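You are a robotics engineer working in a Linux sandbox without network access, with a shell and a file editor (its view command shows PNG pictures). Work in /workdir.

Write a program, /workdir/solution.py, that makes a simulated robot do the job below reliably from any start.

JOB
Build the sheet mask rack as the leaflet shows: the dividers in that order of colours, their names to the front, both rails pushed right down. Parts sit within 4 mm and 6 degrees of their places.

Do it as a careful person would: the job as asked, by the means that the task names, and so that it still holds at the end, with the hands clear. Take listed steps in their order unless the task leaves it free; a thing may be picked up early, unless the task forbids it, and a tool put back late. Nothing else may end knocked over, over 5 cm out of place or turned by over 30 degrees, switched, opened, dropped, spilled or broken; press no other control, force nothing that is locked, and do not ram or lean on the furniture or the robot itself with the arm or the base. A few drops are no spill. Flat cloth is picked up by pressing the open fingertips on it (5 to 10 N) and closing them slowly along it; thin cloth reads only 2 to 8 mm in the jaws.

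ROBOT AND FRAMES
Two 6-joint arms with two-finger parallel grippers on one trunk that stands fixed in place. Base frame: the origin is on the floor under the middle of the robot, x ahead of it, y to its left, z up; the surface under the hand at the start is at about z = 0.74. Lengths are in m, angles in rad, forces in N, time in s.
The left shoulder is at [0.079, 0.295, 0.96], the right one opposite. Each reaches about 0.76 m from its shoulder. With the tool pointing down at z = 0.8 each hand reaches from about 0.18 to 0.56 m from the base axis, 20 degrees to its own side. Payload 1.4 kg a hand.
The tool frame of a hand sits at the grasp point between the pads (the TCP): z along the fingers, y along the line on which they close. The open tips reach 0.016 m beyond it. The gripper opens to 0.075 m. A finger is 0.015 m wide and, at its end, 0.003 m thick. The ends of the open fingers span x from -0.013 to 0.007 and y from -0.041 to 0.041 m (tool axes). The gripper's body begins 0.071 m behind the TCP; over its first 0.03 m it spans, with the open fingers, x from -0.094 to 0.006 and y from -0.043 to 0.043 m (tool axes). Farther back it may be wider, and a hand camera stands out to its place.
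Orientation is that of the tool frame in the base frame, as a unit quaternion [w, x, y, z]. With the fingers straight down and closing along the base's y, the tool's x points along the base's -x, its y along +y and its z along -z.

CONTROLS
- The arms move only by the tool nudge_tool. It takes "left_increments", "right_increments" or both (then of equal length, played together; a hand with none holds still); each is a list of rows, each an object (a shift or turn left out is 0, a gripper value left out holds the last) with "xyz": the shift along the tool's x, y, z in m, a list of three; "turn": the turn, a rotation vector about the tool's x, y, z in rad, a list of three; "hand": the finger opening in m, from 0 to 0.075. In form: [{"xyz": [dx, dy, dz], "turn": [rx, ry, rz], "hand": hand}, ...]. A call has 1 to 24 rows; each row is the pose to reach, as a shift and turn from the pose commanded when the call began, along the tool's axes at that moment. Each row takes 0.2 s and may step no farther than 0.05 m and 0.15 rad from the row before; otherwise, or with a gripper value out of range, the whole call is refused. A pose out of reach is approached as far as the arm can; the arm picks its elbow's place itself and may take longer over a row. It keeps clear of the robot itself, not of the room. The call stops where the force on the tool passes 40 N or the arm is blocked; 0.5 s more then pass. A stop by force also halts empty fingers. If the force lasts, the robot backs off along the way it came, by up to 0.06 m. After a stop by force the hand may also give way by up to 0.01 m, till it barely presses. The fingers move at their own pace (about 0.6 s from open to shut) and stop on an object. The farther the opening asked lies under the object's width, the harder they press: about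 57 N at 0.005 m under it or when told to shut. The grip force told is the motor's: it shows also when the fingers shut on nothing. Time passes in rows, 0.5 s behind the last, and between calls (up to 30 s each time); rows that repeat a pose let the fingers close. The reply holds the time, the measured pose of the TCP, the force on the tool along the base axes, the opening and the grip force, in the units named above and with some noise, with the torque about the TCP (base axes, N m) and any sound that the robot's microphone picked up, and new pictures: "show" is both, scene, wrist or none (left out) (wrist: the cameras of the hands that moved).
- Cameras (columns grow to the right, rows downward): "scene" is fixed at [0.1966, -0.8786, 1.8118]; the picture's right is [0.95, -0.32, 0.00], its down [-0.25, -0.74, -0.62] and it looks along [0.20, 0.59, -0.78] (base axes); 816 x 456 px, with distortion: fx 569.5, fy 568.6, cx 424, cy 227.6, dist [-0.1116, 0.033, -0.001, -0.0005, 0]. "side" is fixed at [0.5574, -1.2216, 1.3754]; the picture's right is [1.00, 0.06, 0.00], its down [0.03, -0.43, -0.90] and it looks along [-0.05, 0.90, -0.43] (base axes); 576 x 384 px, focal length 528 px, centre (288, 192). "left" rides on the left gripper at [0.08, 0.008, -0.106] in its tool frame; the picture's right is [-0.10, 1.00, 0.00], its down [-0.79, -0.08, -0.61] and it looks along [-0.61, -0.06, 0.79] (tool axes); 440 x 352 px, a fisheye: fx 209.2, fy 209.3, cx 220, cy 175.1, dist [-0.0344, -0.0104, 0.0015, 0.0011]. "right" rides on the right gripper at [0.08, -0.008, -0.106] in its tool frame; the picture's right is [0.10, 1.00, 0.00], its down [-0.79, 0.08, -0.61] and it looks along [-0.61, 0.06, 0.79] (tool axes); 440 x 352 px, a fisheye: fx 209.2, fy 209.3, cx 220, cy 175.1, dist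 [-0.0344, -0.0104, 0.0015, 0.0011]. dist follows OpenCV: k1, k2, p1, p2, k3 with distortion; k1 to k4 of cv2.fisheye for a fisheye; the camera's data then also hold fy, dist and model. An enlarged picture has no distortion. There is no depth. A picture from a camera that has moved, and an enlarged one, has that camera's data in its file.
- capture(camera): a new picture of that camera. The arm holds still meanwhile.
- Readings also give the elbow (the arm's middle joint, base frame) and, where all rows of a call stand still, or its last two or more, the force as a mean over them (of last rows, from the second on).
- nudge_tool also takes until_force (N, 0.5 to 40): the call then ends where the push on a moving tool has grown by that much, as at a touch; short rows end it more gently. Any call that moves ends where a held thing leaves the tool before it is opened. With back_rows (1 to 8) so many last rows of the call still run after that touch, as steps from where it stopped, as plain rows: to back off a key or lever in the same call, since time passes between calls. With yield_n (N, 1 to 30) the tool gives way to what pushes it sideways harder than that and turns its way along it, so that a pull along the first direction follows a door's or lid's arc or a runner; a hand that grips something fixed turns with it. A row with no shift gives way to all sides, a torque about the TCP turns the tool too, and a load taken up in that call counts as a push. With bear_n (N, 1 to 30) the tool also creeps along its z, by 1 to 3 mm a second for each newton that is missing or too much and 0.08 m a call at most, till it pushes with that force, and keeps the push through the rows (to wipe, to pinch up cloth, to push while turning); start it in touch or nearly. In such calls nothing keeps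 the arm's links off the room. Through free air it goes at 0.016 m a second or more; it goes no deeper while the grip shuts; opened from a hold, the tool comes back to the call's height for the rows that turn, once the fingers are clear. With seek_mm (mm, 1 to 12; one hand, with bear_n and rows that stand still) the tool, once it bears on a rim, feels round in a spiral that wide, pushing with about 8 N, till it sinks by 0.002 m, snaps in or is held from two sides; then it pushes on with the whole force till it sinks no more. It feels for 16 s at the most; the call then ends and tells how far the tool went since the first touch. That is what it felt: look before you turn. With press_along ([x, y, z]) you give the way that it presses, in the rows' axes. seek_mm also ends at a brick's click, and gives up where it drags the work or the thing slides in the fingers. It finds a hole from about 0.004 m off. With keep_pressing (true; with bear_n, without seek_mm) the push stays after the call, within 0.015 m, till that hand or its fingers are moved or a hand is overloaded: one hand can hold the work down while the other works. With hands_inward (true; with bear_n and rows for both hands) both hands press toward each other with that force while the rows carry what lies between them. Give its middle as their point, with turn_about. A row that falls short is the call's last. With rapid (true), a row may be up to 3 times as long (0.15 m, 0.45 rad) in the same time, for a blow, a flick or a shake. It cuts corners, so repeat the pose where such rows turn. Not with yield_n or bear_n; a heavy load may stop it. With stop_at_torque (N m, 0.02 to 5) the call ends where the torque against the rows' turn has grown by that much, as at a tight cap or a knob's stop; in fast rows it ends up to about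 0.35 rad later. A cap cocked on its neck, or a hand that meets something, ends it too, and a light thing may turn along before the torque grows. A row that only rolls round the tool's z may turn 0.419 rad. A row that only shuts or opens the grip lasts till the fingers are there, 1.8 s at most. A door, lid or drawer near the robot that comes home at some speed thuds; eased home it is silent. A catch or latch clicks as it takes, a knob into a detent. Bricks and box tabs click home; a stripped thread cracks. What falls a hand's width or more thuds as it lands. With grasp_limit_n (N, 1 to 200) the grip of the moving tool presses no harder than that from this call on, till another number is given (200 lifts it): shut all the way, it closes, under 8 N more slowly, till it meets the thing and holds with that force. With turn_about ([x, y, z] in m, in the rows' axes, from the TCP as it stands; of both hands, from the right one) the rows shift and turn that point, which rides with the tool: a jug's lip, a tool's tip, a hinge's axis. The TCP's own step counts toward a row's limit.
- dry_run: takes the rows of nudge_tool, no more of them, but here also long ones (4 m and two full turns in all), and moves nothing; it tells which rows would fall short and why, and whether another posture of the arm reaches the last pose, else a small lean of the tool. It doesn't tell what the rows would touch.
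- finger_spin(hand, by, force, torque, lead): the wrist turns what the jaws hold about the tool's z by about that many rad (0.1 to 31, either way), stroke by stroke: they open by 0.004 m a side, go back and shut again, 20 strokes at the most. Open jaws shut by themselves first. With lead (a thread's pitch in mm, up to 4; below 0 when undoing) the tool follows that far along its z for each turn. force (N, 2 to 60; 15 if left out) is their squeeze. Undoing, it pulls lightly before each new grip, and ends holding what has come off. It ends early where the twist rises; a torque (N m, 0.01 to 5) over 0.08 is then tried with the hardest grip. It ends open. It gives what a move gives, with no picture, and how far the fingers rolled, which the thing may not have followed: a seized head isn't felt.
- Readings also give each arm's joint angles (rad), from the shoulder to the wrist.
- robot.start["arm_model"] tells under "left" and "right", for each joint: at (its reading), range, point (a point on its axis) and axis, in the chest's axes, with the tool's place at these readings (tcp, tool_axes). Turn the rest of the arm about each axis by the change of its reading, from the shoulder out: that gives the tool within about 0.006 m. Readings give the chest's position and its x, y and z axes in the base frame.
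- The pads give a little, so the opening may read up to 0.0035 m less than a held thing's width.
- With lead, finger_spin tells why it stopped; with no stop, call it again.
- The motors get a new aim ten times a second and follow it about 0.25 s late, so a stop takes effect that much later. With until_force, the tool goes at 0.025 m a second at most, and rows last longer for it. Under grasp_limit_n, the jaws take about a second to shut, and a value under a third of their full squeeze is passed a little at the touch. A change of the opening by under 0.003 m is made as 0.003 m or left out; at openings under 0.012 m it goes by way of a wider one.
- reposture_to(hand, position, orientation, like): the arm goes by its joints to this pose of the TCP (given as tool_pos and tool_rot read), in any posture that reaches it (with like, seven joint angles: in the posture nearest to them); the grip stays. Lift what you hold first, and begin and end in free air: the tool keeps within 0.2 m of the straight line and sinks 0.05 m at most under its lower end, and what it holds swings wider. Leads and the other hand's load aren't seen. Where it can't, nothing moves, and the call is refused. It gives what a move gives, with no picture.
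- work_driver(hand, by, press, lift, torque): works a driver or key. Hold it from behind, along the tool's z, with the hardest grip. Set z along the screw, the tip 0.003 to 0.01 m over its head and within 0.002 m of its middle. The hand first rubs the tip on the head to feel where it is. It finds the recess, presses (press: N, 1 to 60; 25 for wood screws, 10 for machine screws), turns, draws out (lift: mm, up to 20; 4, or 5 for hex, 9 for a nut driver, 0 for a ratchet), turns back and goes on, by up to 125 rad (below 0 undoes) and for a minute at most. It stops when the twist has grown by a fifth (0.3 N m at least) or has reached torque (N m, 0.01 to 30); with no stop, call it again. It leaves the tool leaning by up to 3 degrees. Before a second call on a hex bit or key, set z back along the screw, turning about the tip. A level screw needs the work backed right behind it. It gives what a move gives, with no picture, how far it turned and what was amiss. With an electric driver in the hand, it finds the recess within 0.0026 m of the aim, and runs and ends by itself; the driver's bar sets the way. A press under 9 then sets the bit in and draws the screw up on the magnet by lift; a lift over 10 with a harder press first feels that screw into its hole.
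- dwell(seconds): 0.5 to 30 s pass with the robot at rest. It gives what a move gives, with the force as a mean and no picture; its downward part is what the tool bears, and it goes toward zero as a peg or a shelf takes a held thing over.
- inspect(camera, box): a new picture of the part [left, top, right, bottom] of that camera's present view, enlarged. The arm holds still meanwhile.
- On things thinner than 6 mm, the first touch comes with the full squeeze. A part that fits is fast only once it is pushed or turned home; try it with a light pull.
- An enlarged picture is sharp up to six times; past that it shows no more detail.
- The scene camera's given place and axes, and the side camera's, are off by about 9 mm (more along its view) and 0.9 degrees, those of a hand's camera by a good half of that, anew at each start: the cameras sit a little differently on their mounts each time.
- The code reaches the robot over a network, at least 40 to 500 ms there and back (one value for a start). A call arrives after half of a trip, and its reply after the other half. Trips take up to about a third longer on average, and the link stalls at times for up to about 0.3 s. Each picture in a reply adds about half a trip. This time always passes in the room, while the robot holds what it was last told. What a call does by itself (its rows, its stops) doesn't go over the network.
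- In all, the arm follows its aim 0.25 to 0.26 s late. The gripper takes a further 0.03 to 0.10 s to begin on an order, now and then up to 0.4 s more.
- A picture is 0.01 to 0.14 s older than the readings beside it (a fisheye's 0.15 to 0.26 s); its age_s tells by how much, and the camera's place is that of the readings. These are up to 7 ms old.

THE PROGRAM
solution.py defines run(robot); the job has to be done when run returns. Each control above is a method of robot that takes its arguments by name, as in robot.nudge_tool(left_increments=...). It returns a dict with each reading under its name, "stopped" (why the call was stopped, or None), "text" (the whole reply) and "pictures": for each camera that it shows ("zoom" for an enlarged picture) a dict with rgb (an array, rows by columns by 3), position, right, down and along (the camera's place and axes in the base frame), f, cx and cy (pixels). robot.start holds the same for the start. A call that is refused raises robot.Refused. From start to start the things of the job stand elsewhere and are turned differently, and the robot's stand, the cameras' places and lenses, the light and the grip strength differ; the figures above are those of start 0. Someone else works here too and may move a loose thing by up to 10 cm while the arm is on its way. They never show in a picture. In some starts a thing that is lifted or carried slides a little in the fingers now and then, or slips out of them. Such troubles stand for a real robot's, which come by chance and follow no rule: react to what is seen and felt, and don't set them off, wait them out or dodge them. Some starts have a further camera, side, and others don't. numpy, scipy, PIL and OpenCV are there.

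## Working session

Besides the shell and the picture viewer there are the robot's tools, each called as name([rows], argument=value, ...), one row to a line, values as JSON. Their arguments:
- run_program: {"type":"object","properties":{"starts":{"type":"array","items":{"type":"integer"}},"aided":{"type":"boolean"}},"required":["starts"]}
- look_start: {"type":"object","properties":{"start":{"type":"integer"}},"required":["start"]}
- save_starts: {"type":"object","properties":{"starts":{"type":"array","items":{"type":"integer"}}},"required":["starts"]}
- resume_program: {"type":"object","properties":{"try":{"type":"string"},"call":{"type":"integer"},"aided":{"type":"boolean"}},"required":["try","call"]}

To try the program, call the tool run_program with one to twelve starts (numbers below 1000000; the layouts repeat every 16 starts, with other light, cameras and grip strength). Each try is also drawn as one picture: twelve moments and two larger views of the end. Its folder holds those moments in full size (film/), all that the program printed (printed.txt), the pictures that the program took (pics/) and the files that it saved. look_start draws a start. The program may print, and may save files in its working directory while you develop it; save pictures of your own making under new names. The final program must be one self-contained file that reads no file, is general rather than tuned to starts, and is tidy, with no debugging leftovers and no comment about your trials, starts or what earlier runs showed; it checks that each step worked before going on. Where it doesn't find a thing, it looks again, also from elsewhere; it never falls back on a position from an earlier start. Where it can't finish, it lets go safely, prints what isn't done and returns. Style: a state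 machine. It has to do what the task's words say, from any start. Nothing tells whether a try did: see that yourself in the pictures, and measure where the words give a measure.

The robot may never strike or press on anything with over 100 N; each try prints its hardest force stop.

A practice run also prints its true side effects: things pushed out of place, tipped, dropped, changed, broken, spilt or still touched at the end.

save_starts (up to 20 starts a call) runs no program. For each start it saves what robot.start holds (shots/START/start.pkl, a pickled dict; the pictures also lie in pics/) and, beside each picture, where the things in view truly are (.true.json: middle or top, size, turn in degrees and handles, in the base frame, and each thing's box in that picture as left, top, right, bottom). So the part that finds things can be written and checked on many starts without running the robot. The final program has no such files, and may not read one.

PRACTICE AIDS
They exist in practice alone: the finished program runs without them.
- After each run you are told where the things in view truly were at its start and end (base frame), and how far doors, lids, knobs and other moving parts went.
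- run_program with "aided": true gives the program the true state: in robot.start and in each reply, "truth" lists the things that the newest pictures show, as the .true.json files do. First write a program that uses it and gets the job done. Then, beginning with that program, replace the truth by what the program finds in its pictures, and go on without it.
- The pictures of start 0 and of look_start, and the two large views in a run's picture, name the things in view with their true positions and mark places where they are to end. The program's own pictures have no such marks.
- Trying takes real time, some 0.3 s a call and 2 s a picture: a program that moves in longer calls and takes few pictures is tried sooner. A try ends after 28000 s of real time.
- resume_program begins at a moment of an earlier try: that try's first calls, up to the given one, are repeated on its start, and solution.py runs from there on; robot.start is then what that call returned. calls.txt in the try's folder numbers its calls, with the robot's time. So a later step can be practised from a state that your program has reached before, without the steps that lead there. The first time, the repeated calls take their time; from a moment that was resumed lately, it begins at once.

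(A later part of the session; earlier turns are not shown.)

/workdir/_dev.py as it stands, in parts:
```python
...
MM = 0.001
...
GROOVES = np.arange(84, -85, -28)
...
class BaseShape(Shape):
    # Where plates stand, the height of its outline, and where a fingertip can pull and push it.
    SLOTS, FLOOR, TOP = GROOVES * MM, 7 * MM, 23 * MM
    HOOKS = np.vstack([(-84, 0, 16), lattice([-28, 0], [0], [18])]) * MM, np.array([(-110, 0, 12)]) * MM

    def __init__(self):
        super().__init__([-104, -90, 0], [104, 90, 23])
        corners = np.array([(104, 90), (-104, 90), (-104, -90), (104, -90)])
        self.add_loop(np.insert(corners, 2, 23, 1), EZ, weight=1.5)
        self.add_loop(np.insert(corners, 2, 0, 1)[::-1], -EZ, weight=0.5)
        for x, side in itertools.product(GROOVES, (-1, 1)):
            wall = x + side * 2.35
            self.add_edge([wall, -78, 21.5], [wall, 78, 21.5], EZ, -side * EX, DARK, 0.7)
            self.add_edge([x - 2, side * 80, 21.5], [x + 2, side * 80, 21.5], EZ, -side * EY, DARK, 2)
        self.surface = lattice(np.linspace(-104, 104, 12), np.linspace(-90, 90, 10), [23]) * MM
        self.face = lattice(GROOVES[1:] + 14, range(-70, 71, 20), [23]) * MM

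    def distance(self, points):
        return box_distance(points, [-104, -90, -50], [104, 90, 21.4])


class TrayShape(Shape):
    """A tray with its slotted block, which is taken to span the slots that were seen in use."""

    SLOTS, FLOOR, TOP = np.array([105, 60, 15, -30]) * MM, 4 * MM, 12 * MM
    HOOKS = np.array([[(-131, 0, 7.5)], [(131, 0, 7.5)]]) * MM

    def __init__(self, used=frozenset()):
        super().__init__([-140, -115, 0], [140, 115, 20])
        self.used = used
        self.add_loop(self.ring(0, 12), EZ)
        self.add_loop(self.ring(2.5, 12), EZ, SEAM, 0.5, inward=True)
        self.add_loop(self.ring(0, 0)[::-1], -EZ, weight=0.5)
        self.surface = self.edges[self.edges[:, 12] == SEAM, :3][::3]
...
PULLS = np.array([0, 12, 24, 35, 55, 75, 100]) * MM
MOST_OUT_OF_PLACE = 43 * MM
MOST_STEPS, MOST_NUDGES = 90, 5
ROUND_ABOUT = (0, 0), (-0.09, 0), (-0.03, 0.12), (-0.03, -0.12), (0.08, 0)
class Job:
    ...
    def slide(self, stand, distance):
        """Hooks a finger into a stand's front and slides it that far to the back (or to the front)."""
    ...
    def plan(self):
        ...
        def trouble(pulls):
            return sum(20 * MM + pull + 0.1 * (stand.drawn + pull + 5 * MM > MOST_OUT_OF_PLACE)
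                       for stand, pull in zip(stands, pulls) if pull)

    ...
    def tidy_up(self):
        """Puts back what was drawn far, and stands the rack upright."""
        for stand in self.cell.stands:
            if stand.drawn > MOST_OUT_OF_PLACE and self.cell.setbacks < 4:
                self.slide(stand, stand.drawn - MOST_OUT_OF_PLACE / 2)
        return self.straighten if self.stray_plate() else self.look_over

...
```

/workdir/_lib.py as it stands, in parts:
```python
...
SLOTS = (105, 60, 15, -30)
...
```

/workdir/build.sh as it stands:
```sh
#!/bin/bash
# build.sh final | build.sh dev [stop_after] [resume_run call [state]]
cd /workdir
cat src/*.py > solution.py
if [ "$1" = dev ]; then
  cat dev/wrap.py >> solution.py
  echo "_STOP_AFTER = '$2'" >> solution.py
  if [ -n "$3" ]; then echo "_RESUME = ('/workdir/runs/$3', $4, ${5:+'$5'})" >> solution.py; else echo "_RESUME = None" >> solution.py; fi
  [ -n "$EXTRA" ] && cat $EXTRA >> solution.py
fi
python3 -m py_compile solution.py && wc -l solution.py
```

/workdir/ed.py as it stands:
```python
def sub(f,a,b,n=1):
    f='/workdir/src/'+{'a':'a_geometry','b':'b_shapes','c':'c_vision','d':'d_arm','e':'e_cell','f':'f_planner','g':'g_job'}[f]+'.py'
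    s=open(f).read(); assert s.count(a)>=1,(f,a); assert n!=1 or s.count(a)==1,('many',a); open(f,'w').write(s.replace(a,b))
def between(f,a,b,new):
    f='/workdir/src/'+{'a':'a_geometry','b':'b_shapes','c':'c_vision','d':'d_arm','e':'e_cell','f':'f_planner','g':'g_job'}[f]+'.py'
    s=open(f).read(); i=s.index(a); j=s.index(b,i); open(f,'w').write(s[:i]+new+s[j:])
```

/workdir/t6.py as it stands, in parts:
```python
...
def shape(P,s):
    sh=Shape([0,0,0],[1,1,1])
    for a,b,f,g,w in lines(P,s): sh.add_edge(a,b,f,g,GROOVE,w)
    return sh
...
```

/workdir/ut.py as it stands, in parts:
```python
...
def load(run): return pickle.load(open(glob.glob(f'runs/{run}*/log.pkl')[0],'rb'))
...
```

```bash
cd /workdir && cat runs/028_start76/trace.txt | cut -c1-190 | head -70; sed -n 14,24p runs/025_start76/trace.txt | cut -c1-190; sed -n 105,126p runs/025_start76/trace.txt | cut -c1-190
```

```text
221 t438 cpu1 PLAN back plate right 
221 t438 cpu2 DRAW_NEARER back plate right {'base': 17}
      226 look ok base 6.0/0.8 Rhand 5.7/0.5 [r 470 0.94] off [-168.1    -0.5    -0.     -0.     -0.24    0.13]
      228 look ok base 0.3/0.1 Rhand 0.6/0.1 [r 457 0.91] off [-168.17   -0.46   -0.     -0.     -0.15    0.08]
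      230 look ok base 0.1/0.1 Rhand 1.1/0.1 [r 368 0.91] off [-168.15   -0.36   -0.     -0.     -0.05    0.12]
      238 look ok base 2.0/0.2 Rhand 0.8/0.1 [r 466 0.95] off [-167.96   -0.47    0.      0.     -3.75    0.01]
238 t475 cpu6 PLAN back plate right 
238 t475 cpu7 PICK back plate right y+0 z106 h+1 l-30
      241 look ok base 3.2/0.3 Rhand 3.0/0.4 [r 618 0.92] off [-168.05   -0.45   -0.     -0.     -3.88    0.04]
      243 look ok base 0.3/0.1 Rhand 0.7/0.1 [r 596 0.92] off [-167.22   -0.14    0.05    0.     -4.04   -0.1 ]
      245 look ok base 0.8/0.0 Rhand 2.3/0.1 [r 542 0.96] off [-167.94   -0.05    0.      0.     -3.92   -0.  ]
249 t499 cpu10 CARRY back plate right y+1 z107 h+1 l-30
249 t499 cpu10 APPROACH back plate right y+1 z107 h+1 l-30
251 t508 cpu12 ALIGN back plate right y+1 z107 h+1 l-30
      253 look ok base 4.2/0.0 Rhand 2.6/0.9 Lhand 4.2/0.8 load 1.2/0.3 [l 318 0.97] (95 0.93) [r 380 0.99] (60 0.94) off [-20.42  -1.58  79.08  -0.96   1.07   0.36]
      257 look ok base 2.2/0.3 Rhand 0.4/0.3 Lhand 3.5/0.5 load 0.5/0.1 [l 308 0.97] (92 0.95) [r 452 0.97] (60 0.95) off [-0.64  5.47 23.52  3.27  0.31 -0.09]
      260 look ok base 0.2/0.0 Rhand 0.5/0.1 Lhand 0.5/0.1 load 0.2/0.0 [l 312 0.97] (91 0.95) [r 455 0.98] (60 0.94) off [-0.11  3.4  24.    3.43  0.14  0.33]
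260 t518 cpu15 INSERT back plate right y+2 z106 h+1 l-30
      263 look ok base 2.1/0.2 Rhand 1.6/0.3 Lhand 1.9/0.4 load 0.5/0.3 [l 312 0.96] (65 0.94) [r 535 0.93] (45 0.93) off [ 0.09 -0.48  0.66  0.61 -0.66 -0.27]
263 t524 cpu16 RELEASE back plate right y+1 z106 h+1 l-30
267 t532 cpu16 VERIFY back plate right 
      270 look ok base 0.7/0.0 Rhand 4.0/0.3 Lhand 0.5/0.1 [l 383 0.97] [r 590 0.96] off [-0.41 -0.19  0.03  0.    3.95  0.01]
 22 t46 cpu20 DRAW_NEARER back plate right {'base': 29}
      25 look ok base 2.5/0.0 Rhand 4.0/0.3 [r 565 0.95] off [ -32.36 -276.61   -3.      0.1     1.92   -5.86]
      27 look ok base 0.2/0.0 Rhand 0.7/0.2 [r 532 0.96] off [ -32.01 -276.59   -3.      0.1     1.92   -5.83]
      29 look ok base 0.6/0.1 Rhand 0.2/0.2 [r 437 0.98] off [ -31.52 -275.89   -3.      0.1     1.92   -5.72]
      37 look ok base 2.1/0.5 Rhand 0.3/0.2 [r 518 0.97] off [  -8.98 -278.28   -3.      0.11    1.91   -6.26]
 37 t74 cpu22 PLAN back plate right 
 37 t74 cpu22 PICK back plate right y+15 z96 h-1 l-45
      40 look ok Rtray 3.8/0.9 Rhand 6.2/2.6 [r 594 0.94]
      42 look ok Rtray 0.2/0.1 Rhand 0.8/0.2 [r 537 0.92]
      44 look ok Rtray 1.6/0.2 Rhand 0.8/0.4 [r 474 0.95]
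 48 t101 cpu26 CARRY back plate right y+15 z97 h-1 l-45
      216 look ok base 0.2/0.4 Rhand 0.4/0.4 Lhand 2.1/0.3 load 1.4/0.4 [l 128 0.83] (55 0.93) [r 465 0.93] (60 0.83) off [-168.39    0.95    0.93   -0.66    0.09    0.46]
216 t430 cpu87 RELEASE back plate right y+11 z96 h-1 l-46
218 t436 cpu87 VERIFY back plate right 
      221 look ok base 0.3/0.1 Rhand 3.1/0.8 Lhand 1.4/0.2 [l 386 0.91] [r 593 0.89] off [-168.23    0.7     0.      0.      0.04    0.05]
221 t437 cpu88 NEXT_PART back plate right 
221 t437 cpu88 PLAN back plate right 
221 t437 cpu89 DRAW_NEARER back plate right {'base': 17}
draw_nearer: neither hand can get at the base
221 t437 cpu89 RECOVER back plate right 
226 t455 cpu89 SURVEY back plate right 
      229 look ok base 6.7/0.9 Rhand 6.7/0.8 [r 671 0.93] off [-167.82   -0.27    0.     -0.      0.06    0.01]
      231 look ok Rtray 0.6/0.3 Rhand 2.6/0.5 [r 492 0.97]
      232 take_stock - Rhand 0.7/0.2 [r 424 0.97]
      236 look ok base 0.7/0.5 Lhand 0.6/0.2 [l 562 0.95] off [-168.08   -0.58    0.      0.      0.06    0.11]
      238 look ok Ltray 0.5/0.0 Lhand 1.0/0.5 [l 415 0.97]
      239 take_stock - Lhand 0.4/0.1 [l 371 0.95]
240 t490 cpu95 NEXT_PART back plate right 
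240 t490 cpu95 PLAN back plate right 
240 t490 cpu96 DRAW_NEARER back plate right {'base': 17}
draw_nearer: neither hand can get at the base
dev: gave up
```

```bash
cd /workdir && cat chk.py fin.py forces.py; cat drysum.sh dry.py
```

```text
"""python3 chk.py RUN [limit_mm]: model vs truth of the part at hand, relative to the base, after every look (aided runs)"""
import sys,rp
from rp import *
import _dev
R=Replay(sys.argv[1]);lim=float(sys.argv[2]) if len(sys.argv)>2 else 2.5
S=R.log['snaps'];errs=[]
for a,b in zip(S,S[1:]):
    if a[1]!='cell.look' or a[2][0][1]!=('@ref','base'): continue
    _dev._restore(R.job,b[3]);p=R.job.part;c=R.cell
    if p is None or not p.known: continue
    for arm in c.arms.values():
        if arm.last_look is not None and arm.side+' arm' in [x[1] for x in a[2][0][0]]: r=arm.last_look[0][None];arm.hand.local=arm.offset(r,arm.error(r))[0]
    T=[t for n in range(a[0]+1,min(a[0]+3,b[0]+1)) for t in R.log['calls'][n][2].get('truth') or []]
    B=[t for t in T if t['name']=='grooved base'];P=[t for t in T if t['name']==p.name or p.is_rail and 'rail' in t['name']]
    if not B or not P: continue
    tb=frame([*B[0]['centre'][:2],B[0]['centre'][2]-.0115],EZ*np.radians(B[0]['yaw']+90))
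    m=transform(invert(c.base.pose)@p.pose,(p.shape.low+p.shape.high)/2)
    e=min((m-transform(invert(tb),t['centre']) for t in P),key=np.linalg.norm)/MM
    if np.linalg.norm(m[:2])<.16 and (p.parent is c.base or isinstance(p.parent.shape,PalmShape)):
        errs.append(e)
        if np.abs(e).max()>lim: print(a[0]+len(a[2][0][0]),p.name,'held' if p.parent is not c.base else '',e.round(1))
errs=np.array(errs);print(len(errs),'median',np.median(errs,0).round(1),'p90',np.percentile(np.abs(errs),90,axis=0).round(1))
"""python3 fin.py RUN... : last true places of the parts in the base's frame (aided runs)"""
import pickle,sys,glob,numpy as np
for run in sys.argv[1:]:
    L=pickle.load(open(sorted(glob.glob(f'/workdir/runs/{run}*'))[0]+'/log.pkl','rb'))
    T=[r['truth'] for n,(a,b,r) in sorted(L['calls'].items()) if r.get('truth') and any('base' in x['name'] for x in r['truth'])][-1]
    B=[x for x in T if 'base' in x['name']][0]
    print(run,B)
    for x in T:
        if 'divider' in x['name'] or 'plate' in x['name'] or 'rail' in x['name']: print('  ',{k:v for k,v in x.items() if k!='box'})
import pickle,sys,glob,numpy as np
L=pickle.load(open(sorted(glob.glob(f'runs/{sys.argv[1]}*'))[0]+'/log.pkl','rb'))
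for n in range(int(sys.argv[2]),int(sys.argv[3])+1):
    if n not in L['calls']: continue
    name,kw,r=L['calls'][n]
    if name!='nudge_tool': continue
    s='left' if 'left_increments' in kw else 'right';rows=kw[s+'_increments']
    print(n,s[0],'t',r['t'],len(rows),'rows last',np.round(np.array(rows[-1].get('xyz',[0,0,0]))*1e3,1),np.round(np.degrees(rows[-1].get('turn',[0,0,0])),1),rows[-1].get('hand',''),{k:v for k,v in kw.items() if 'incre' not in k},'p',r[s+'_tool_pos'],'F',r[s+'_force'],'T',r[s+'_wrist_torque'],'w',r[s+'_grip_width'],'STOP' if r['stopped'] else '')
#!/bin/bash
cd /workdir; python3 dry.py >/dev/null
a=("$@"); h=$(( (${#a[@]}+1)/2 ))
(OMP_NUM_THREADS=1 OPENBLAS_NUM_THREADS=1 python3 dry.py ${a[@]:0:$h} > /tmp/d1.txt 2>&1 & sleep 1; OMP_NUM_THREADS=1 OPENBLAS_NUM_THREADS=1 python3 dry.py ${a[@]:$h} > /tmp/d2.txt 2>&1; wait)
cat /tmp/d1.txt /tmp/d2.txt | grep -E "===|PICK|ALIGN|HAND_OVER|DRAW|FINISH|STRAIGHT|^[a-zA-Z_ ]+:|!!|Error" | awk '/===/{printf "\n%s ",$3;next} /PICK/{printf "| %s%s %s>",substr($5,1,3),substr($6,1,1),substr($7,1,1);next} /HAND_OVER/{printf "x";next} /ALIGN/{printf "%s ",substr($7,1,1);next} /DRAW/{$1=$2=$3=$4=$5=$6=$7="";printf "%s",$0;next} /STRAIGHT/{printf " S ";next} /FINISH/{printf " %s %s",$2,$3;next} {printf " ** %s",$0}' | tr -s ' '; echo
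"""runs the job on a perfect, blind stand-in robot: tests the planning only. python3 dry.py starts..."""
import glob,sys,time
_s=''.join(open(f).read() for f in sorted(glob.glob('/workdir/src/*.py')))+open('/workdir/dev/wrap.py').read()
import os as _os;_t='/workdir/_dev.%d'%_os.getpid();open(_t,'w').write(_s+"\n_STOP_AFTER=''\n_RESUME=None\n");_os.replace(_t,'/workdir/_dev.py')
import _dev
from _dev import *
import kin
class Fake:
    class Refused(Exception): pass
    def __init__(s,n):
        s.start=kin.start(n);s.r={k:v for k,v in s.start.items() if k!='pictures'};s.r['stopped']=None;s.minimum=(1,'')
    def nudge_tool(s,**k):
        for side in('left','right'):
            rows=k.get(side+'_increments')
            if not rows: continue
            assert len(rows)<=24
            arm=s.job.cell.arms[side];P=arm.read;last=np.zeros(6)
            for r in rows:
                st=np.r_[r.get('xyz',[0,0,0]),r.get('turn',[0,0,0])]
                d=difference(moved(P,last),moved(P,st));assert np.linalg.norm(d[:3])<.05 and np.linalg.norm(d[3:])<.15,d
                last=st
                reach=arm.kinematics.inverse(moved(P,st)[None])[1][0]
                if reach<0: print('   !! out of reach',side,reach)
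                if 'hand' in r: s.r[side+'_grip_width']=max(r['hand'],0 if s.job.part is None or s.empty() else np.ptp(s.job.part.shape.jaws(invert(s.job.part.pose)@P)[1])-.0006)
            P=moved(P,last);q=Rotation.from_matrix(P[:3,:3]).as_quat()
            s.r[side+'_tool_pos']=P[:3,3].tolist();s.r[side+'_tool_rot']=[q[3],*q[:3]]
            s.r['t']+=.2*len(rows)+.7
            if k.get('until_force') and arm.load and s.job.watcher:
                seat=s.job.releases(s.job.berth)[0][2,3];low=(P@arm.load.local)[2,3]
                if low<seat: s.r[side+'_tool_pos'][2]+=seat-low
        return dict(s.r)
    def empty(s): return False
def truth_into(c,n):
    T=kin.truth(n)
    def pl(t,z): return frame([*t['centre'][:2],z],EZ*np.radians(t['yaw']+90))
    P={'base':pl(T['grooved base'],TABLE)}
    for sd,k,x in (('left','olive divider',60),('right','aloe divider',15)):
        P[sd+' tray']=pl(T[k],TABLE)@frame(EX*-x*MM)
    def locate(arm,stand,least,pinned=False):
        if stand not in c.stands: stand.local=P[stand.name];c.stands.append(stand)
        if c.leaflet_foot>9: c.leaflet_foot=c.base.pose[0,3]+LEAFLET_BEHIND_BASE
        return True
    def take_stock(arm,stand):
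        r=c.rails[arm.side]
        if r.known: return
        r.parent=c.trays[arm.side];r.local=RAIL_IN_TRAY;r.known=True
        for p,(sd,x) in zip(c.plates,(('right',105),('left',60),('right',60),('left',15),('right',-30),('left',105),('right',15))):
            if sd==arm.side: p.parent=c.trays[sd];p.local=frame([x*MM,0,TrayShape.FLOOR]);p.known=True;p.parent.shape=TrayShape(p.parent.shape.used|{x*MM})
    c.find_loose=lambda *a:None;c.locate=locate;c.take_stock=take_stock;c.calibrate=lambda a:True;c.look=lambda *a,**k:[1];c.look_at_load=lambda *a,**k:True
    def gu(v,p,b): p.local=b;return 0
    c.sways=lambda:np.array([3,0,-3*(getattr(c,'dn',0)<1),0,0,3,0])*MM+3*MM*(all(p.placed for p in c.parts) and getattr(c,'dn',0)<2)
    c.gap_under=gu;_dev.support=lambda *a:(100,1)
if __name__=='__main__':
    _dev._LOOKS=[]
    for n in map(int,sys.argv[1:]):
        print('=== start',n);f=Fake(n);rec=_dev._Recorder(f);job=f.job=Job(rec);truth_into(job.cell,n);_dev._instrument(job,rec)
        exec(open('/workdir/dry_extra.py').read())
        job.run()
```

```bash
cd /workdir && cat > basemove.py <<'EOF'
"""python3 basemove.py RUN... : true moves of the base (aided runs), and the state in which each happened"""
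import pickle,sys,glob,numpy as np
for run in sys.argv[1:]:
  for d in sorted(glob.glob(f'/workdir/runs/{run}*')):
    try: L=pickle.load(open(d+'/log.pkl','rb'))
    except Exception as e: print(d,e);continue
    st=[(s[0],s[1]) for s in L['snaps'] if not s[1].startswith('cell.')]
    first=last=None;out=[]
    for n,(a,b,r) in sorted(L['calls'].items()):
        B=[x for x in r.get('truth') or [] if x['name']=='grooved base']
        if not B: continue
        p=np.r_[np.array(B[0]['centre'][:2])*1e3,B[0]['yaw']]
        if first is None: first=last=p
        if np.abs(p-last).max()>2.5:
            out.append('%d %s %s'%(n,[s for k,s in st if k<n][-1],(p-last).round().astype(int).tolist()));last=p
    if first is not None: print(d[-11:],'total %.0f mm %.0f deg'%(np.linalg.norm((p-first)[:2]),p[2]-first[2]),'; '.join(out))
EOF
python3 basemove.py 023 024 025 027 028
```

```text
023_start27 total 0 mm 0 deg 
023_start29 total 0 mm 0 deg 
023_start30 total 0 mm 0 deg 
023_start32 total 0 mm 0 deg 
023_start38 total 26 mm 1 deg 46 draw_nearer [-13, 1, 0]; 47 draw_nearer [-12, 0, 1]
023_start44 total 26 mm 1 deg 32 draw_nearer [-11, -1, 1]; 33 draw_nearer [-14, -2, 0]
024_start29 total 0 mm 0 deg 
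024_start37 total 0 mm 0 deg 
024_start45 total 0 mm 0 deg 
024_start49 total 0 mm 1 deg 
024_start50 total 0 mm 0 deg 
024_start63 total 1 mm 0 deg 
024_start67 total 0 mm 0 deg 
024_start68 total 0 mm 0 deg 
024_start71 total 27 mm 1 deg 33 draw_nearer [-11, 1, 1]; 34 draw_nearer [-16, -1, 0]
024_start72 total 0 mm 0 deg 
024_start73 total 0 mm 0 deg 
024_start74 total 1 mm 0 deg 
/workdir/runs/025_start45 Ran out of input
/workdir/runs/025_start50 Ran out of input
/workdir/runs/025_start61 Ran out of input
/workdir/runs/025_start70 Ran out of input
025_start71 total 26 mm 1 deg 33 draw_nearer [-13, 1, 1]; 34 draw_nearer [-13, -1, 0]
/workdir/runs/025_start74 Ran out of input
025_start76 total 32 mm 6 deg 33 draw_nearer [-11, -1, 1]; 34 draw_nearer [-13, -3, 0]; 99 insert [-2, -4, 2]; 180 insert [-1, -4, 2]; 194 insert [-1, -4, 1]
/workdir/runs/025_start78 Ran out of input
027_start71 total 0 mm 0 deg 
028_start76 total 17 mm 0 deg 234 draw_nearer [-8, -2, 0]; 235 draw_nearer [-8, -2, -1]
```

```bash
cd /workdir && cat > t45.py <<'EOF'
import pickle,sys,glob,numpy as np
np.set_printoptions(precision=0,suppress=True)
for d in sorted(glob.glob('/workdir/runs/02[34]*')):
    try: L=pickle.load(open(d+'/log.pkl','rb'))
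    except Exception as e: continue
    S=[s for s in L['snaps'] if s[1]=='next_part']
    if not S: continue
    a,b=S[0][3],S[-1][3]
    print(d[-11:],*[(k,(np.linalg.inv(a[k]['local'])@b[k]['local'])[:2,3]*1e3,round(b[k]['drawn']*1e3)) for k in ('base','right tray','left tray')])
EOF
python3 t45.py | sed 's/array//g'
```

```text
023_start27 ('base', ([4., 1.]), 0) ('right tray', ([ 3., -1.]), 0) ('left tray', ([-6., -2.]), 0)
023_start29 ('base', ([4., 1.]), 0) ('right tray', ([-62.,   1.]), 0) ('left tray', ([ 8., -7.]), 0)
023_start30 ('base', ([0., 1.]), 0) ('right tray', ([-24.,  -3.]), 26) ('left tray', ([-43.,  -5.]), 39)
023_start32 ('base', ([2., 4.]), 0) ('right tray', ([4., 4.]), 0) ('left tray', ([-5., -4.]), 0)
023_start38 ('base', ([-25.,  -1.]), 27) ('right tray', ([-31.,  13.]), 24) ('left tray', ([-46.,  -4.]), 38)
023_start44 ('base', ([-30.,   3.]), 26) ('right tray', ([7., 0.]), 0) ('left tray', ([-8., -2.]), 0)
024_start29 ('base', ([ 0., -2.]), 0) ('right tray', ([-7., -1.]), 0) ('left tray', ([1., 1.]), 0)
024_start37 ('base', ([2., 1.]), 0) ('right tray', ([1., 1.]), 0) ('left tray', ([-6., -3.]), 0)
024_start45 ('base', ([ 3., -3.]), 0) ('right tray', ([-11.,   4.]), 0) ('left tray', ([-3., -2.]), 0)
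024_start49 ('base', ([6., 2.]), 0) ('right tray', ([ 1., -1.]), 0) ('left tray', ([ 1., -3.]), 0)
024_start50 ('base', ([2., 4.]), 0) ('right tray', ([-20.,  -5.]), 21) ('left tray', ([ 2., -4.]), 0)
024_start63 ('base', ([6., 1.]), 0) ('right tray', ([-23.,   8.]), 22) ('left tray', ([-5., -1.]), 0)
024_start67 ('base', ([6., 3.]), 0) ('right tray', ([-5.,  2.]), 14) ('left tray', ([-4., -1.]), 0)
024_start68 ('base', ([4., 5.]), 0) ('right tray', ([ 7., -1.]), 0) ('left tray', ([-7.,  3.]), 0)
024_start71 ('base', ([-22.,   3.]), 28) ('right tray', ([  4., -10.]), 0) ('left tray', ([-28., -12.]), 28)
024_start72 ('base', ([ 5., -1.]), 0) ('right tray', ([-24.,   0.]), 19) ('left tray', ([-5., -2.]), 0)
024_start73 ('base', ([5., 3.]), 0) ('right tray', ([-35.,  -2.]), 31) ('left tray', ([ 5., -1.]), 0)
024_start74 ('base', ([1., 1.]), 0) ('right tray', ([ 1., -2.]), 0) ('left tray', ([-0., -3.]), 0)
```

```bash
cd /workdir && python3 - <<'EOF'
from ed import *
sub('b','''    SLOTS, FLOOR, TOP = GROOVES * MM, 7 * MM, 23 * MM
''','''    SLOTS, FLOOR, TOP, MOST_DRAWN = GROOVES * MM, 7 * MM, 23 * MM, 36 * MM
''')
sub('b','''    # Where plates stand, the height of its outline, and where a fingertip can pull and push it.
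''','''    # Where plates stand, the height of its outline, how far from its place it may be left,
    # and where a fingertip can pull and push it.
''')
sub('b','''    SLOTS, FLOOR, TOP = np.array([105, 60, 15, -30]) * MM, 4 * MM, 12 * MM
''','''    SLOTS, FLOOR, TOP, MOST_DRAWN = np.array([105, 60, 15, -30]) * MM, 4 * MM, 12 * MM, 43 * MM
''')
sub('g','MOST_OUT_OF_PLACE = 43 * MM\n','')
sub('g','pull + 5 * MM > MOST_OUT_OF_PLACE)','pull + 5 * MM > stand.shape.MOST_DRAWN)')
sub('g','''stand.drawn > MOST_OUT_OF_PLACE and self.cell.setbacks < 4:
                self.slide(stand, stand.drawn - MOST_OUT_OF_PLACE / 2)''','''stand.drawn > stand.shape.MOST_DRAWN and self.cell.setbacks < 4:
                self.slide(stand, stand.drawn - stand.shape.MOST_DRAWN / 2)''')
EOF
grep -n "MOST_OUT\|MOST_DRAWN" src/*; timeout 570 ./drysum.sh 0 1 2 3 4 5 6 7 8 9 10 11
```

```text
src/b_shapes.py:130:    SLOTS, FLOOR, TOP, MOST_DRAWN = GROOVES * MM, 7 * MM, 23 * MM, 36 * MM
src/b_shapes.py:152:    SLOTS, FLOOR, TOP, MOST_DRAWN = np.array([105, 60, 15, -30]) * MM, 4 * MM, 12 * MM, 43 * MM
src/g_job.py:335:            return sum(20 * MM + pull + 0.1 * (stand.drawn + pull + 5 * MM > stand.shape.MOST_DRAWN)
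src/g_job.py:568:            if stand.drawn > stand.shape.MOST_DRAWN and self.cell.setbacks < 4:
src/g_job.py:569:                self.slide(stand, stand.drawn - stand.shape.MOST_DRAWN / 2)

0 | bacp r>r | bacp r>r | olid l>xr | cucd r>r | blud r>r | pomd r>r | hond l>l | alod r>r S | lefr r>r | rigr r>r S t624 cpu46
1 | bacp r>r | olid l>xr | cucd r>r | blud r>r | pomd r>r | hond l>l | alod r>r S | lefr r>r | rigr r>r S t588 cpu88
2 {'base': 17}| bacp r>r | bacp r>r | olid l>xr | cucd r>r | blud r>r | pomd r>r | hond l>l | alod r>r S | lefr r>r | rigr r>r S t639 cpu136
3 | bacp r>r | olid l>xr | cucd r>r | blud l>l | pomd r>r | hond l>l | alod r>r S | lefr l>l | rigr r>r S t570 cpu177
4 {'right tray': 29}| bacp r>r | bacp r>r | olid l>xr | cucd r>r | blud l>xr | pomd r>r | hond l>l | alod r>r S | lefr r>r | rigr r>r S t661 cpu229
5 | bacp r>r | olid l>xr | cucd r>r | blud l>xr | pomd r>r | hond l>l | alod r>r S | lefr l>l | rigr r>r S t598 cpu267
6 {'right tray': 60, 'base': 17}| bacp r>r | bacp r>r | olid l>xr | cucd r>r | blud l>xr | pomd r>r {'left tray': 40}| hond l>l | alod r>r S | lefr l>l | rigr r>r S t718 cpu51
7 {'base': 17}| bacp r>r | bacp r>r | olid l>xr | cucd r>r | blud r>r | pomd r>r {'left tray': 29}| hond l>l | alod r>r S | lefr r>r | rigr r>r S t652 cpu101
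8 {'right tray': 17, 'base': 17}| bacp r>r | bacp r>r | olid l>xr | cucd r>r | blud l>xr | pomd r>r | hond l>l | alod r>r S | lefr l>l | rigr r>r S t658 cpu146
9 {'right tray': 17}| bacp r>r | bacp r>r | olid l>xr | cucd r>r | blud l>xr | pomd r>r | hond l>l | alod r>r S | lefr l>l | rigr r>r S t649 cpu196
10 | bacp r>r | bacp r>r | olid l>xr | cucd r>r | blud l>xr | pomd r>r | hond l>l | alod r>r S | lefr l>l | rigr r>r S t635 cpu246
11 | bacp r>r ** !! out of reach right -0.002409021692863604 ** !! out of reach right -0.002409021692863604 ** !! out of reach right -0.0024090216928641037 ** !! out of reach right -0.0024090216928641037 ** !! out of reach right -0.0024090216928641037| olid l>x ** !! out of reach right -1.6153581691484564e-05r | cucd r>r | blud l>xr | pomd r>r | hond l>l | alod r>r S | lefr l>l | rigr r>r S t590 cpu288
```

```bash
cd /workdir && grep -n -B3 -A2 '!!' /tmp/d2.txt | cut -c1-120 | head -30; ./build.sh dev
```

```text
558- 17 t51 cpu251 ALIGN back plate right y-30 z96 h-1 l+0
559- 18 t53 cpu251 INSERT back plate right y-30 z96 h-1 l+0
560- 19 t57 cpu251 RELEASE back plate right y-30 z96 h-1 l+0
561:   !! out of reach right -0.002409021692863604
562:   !! out of reach right -0.002409021692863604
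563- 23 t64 cpu251 VERIFY back plate right 
564:   !! out of reach right -0.0024090216928641037
565:   !! out of reach right -0.0024090216928641037
566:   !! out of reach right -0.0024090216928641037
567- 24 t65 cpu251 NEXT_PART back plate right 
568- 24 t65 cpu251 PLAN olive divider right 
569- 24 t65 cpu251 PICK olive divider left y+30 z56 h-1 l-45
570- 33 t85 cpu252 CARRY olive divider left y+30 z56 h-1 l-45
571- 33 t85 cpu252 HAND_OVER olive divider left y+30 z56 h-1 l-45
572:   !! out of reach right -1.6153581691484564e-05
573- 44 t113 cpu254 CARRY olive divider right y-45 z76 h+1 l-30
574- 44 t113 cpu254 APPROACH olive divider right y-45 z76 h+1 l-30
2396 solution.py
```

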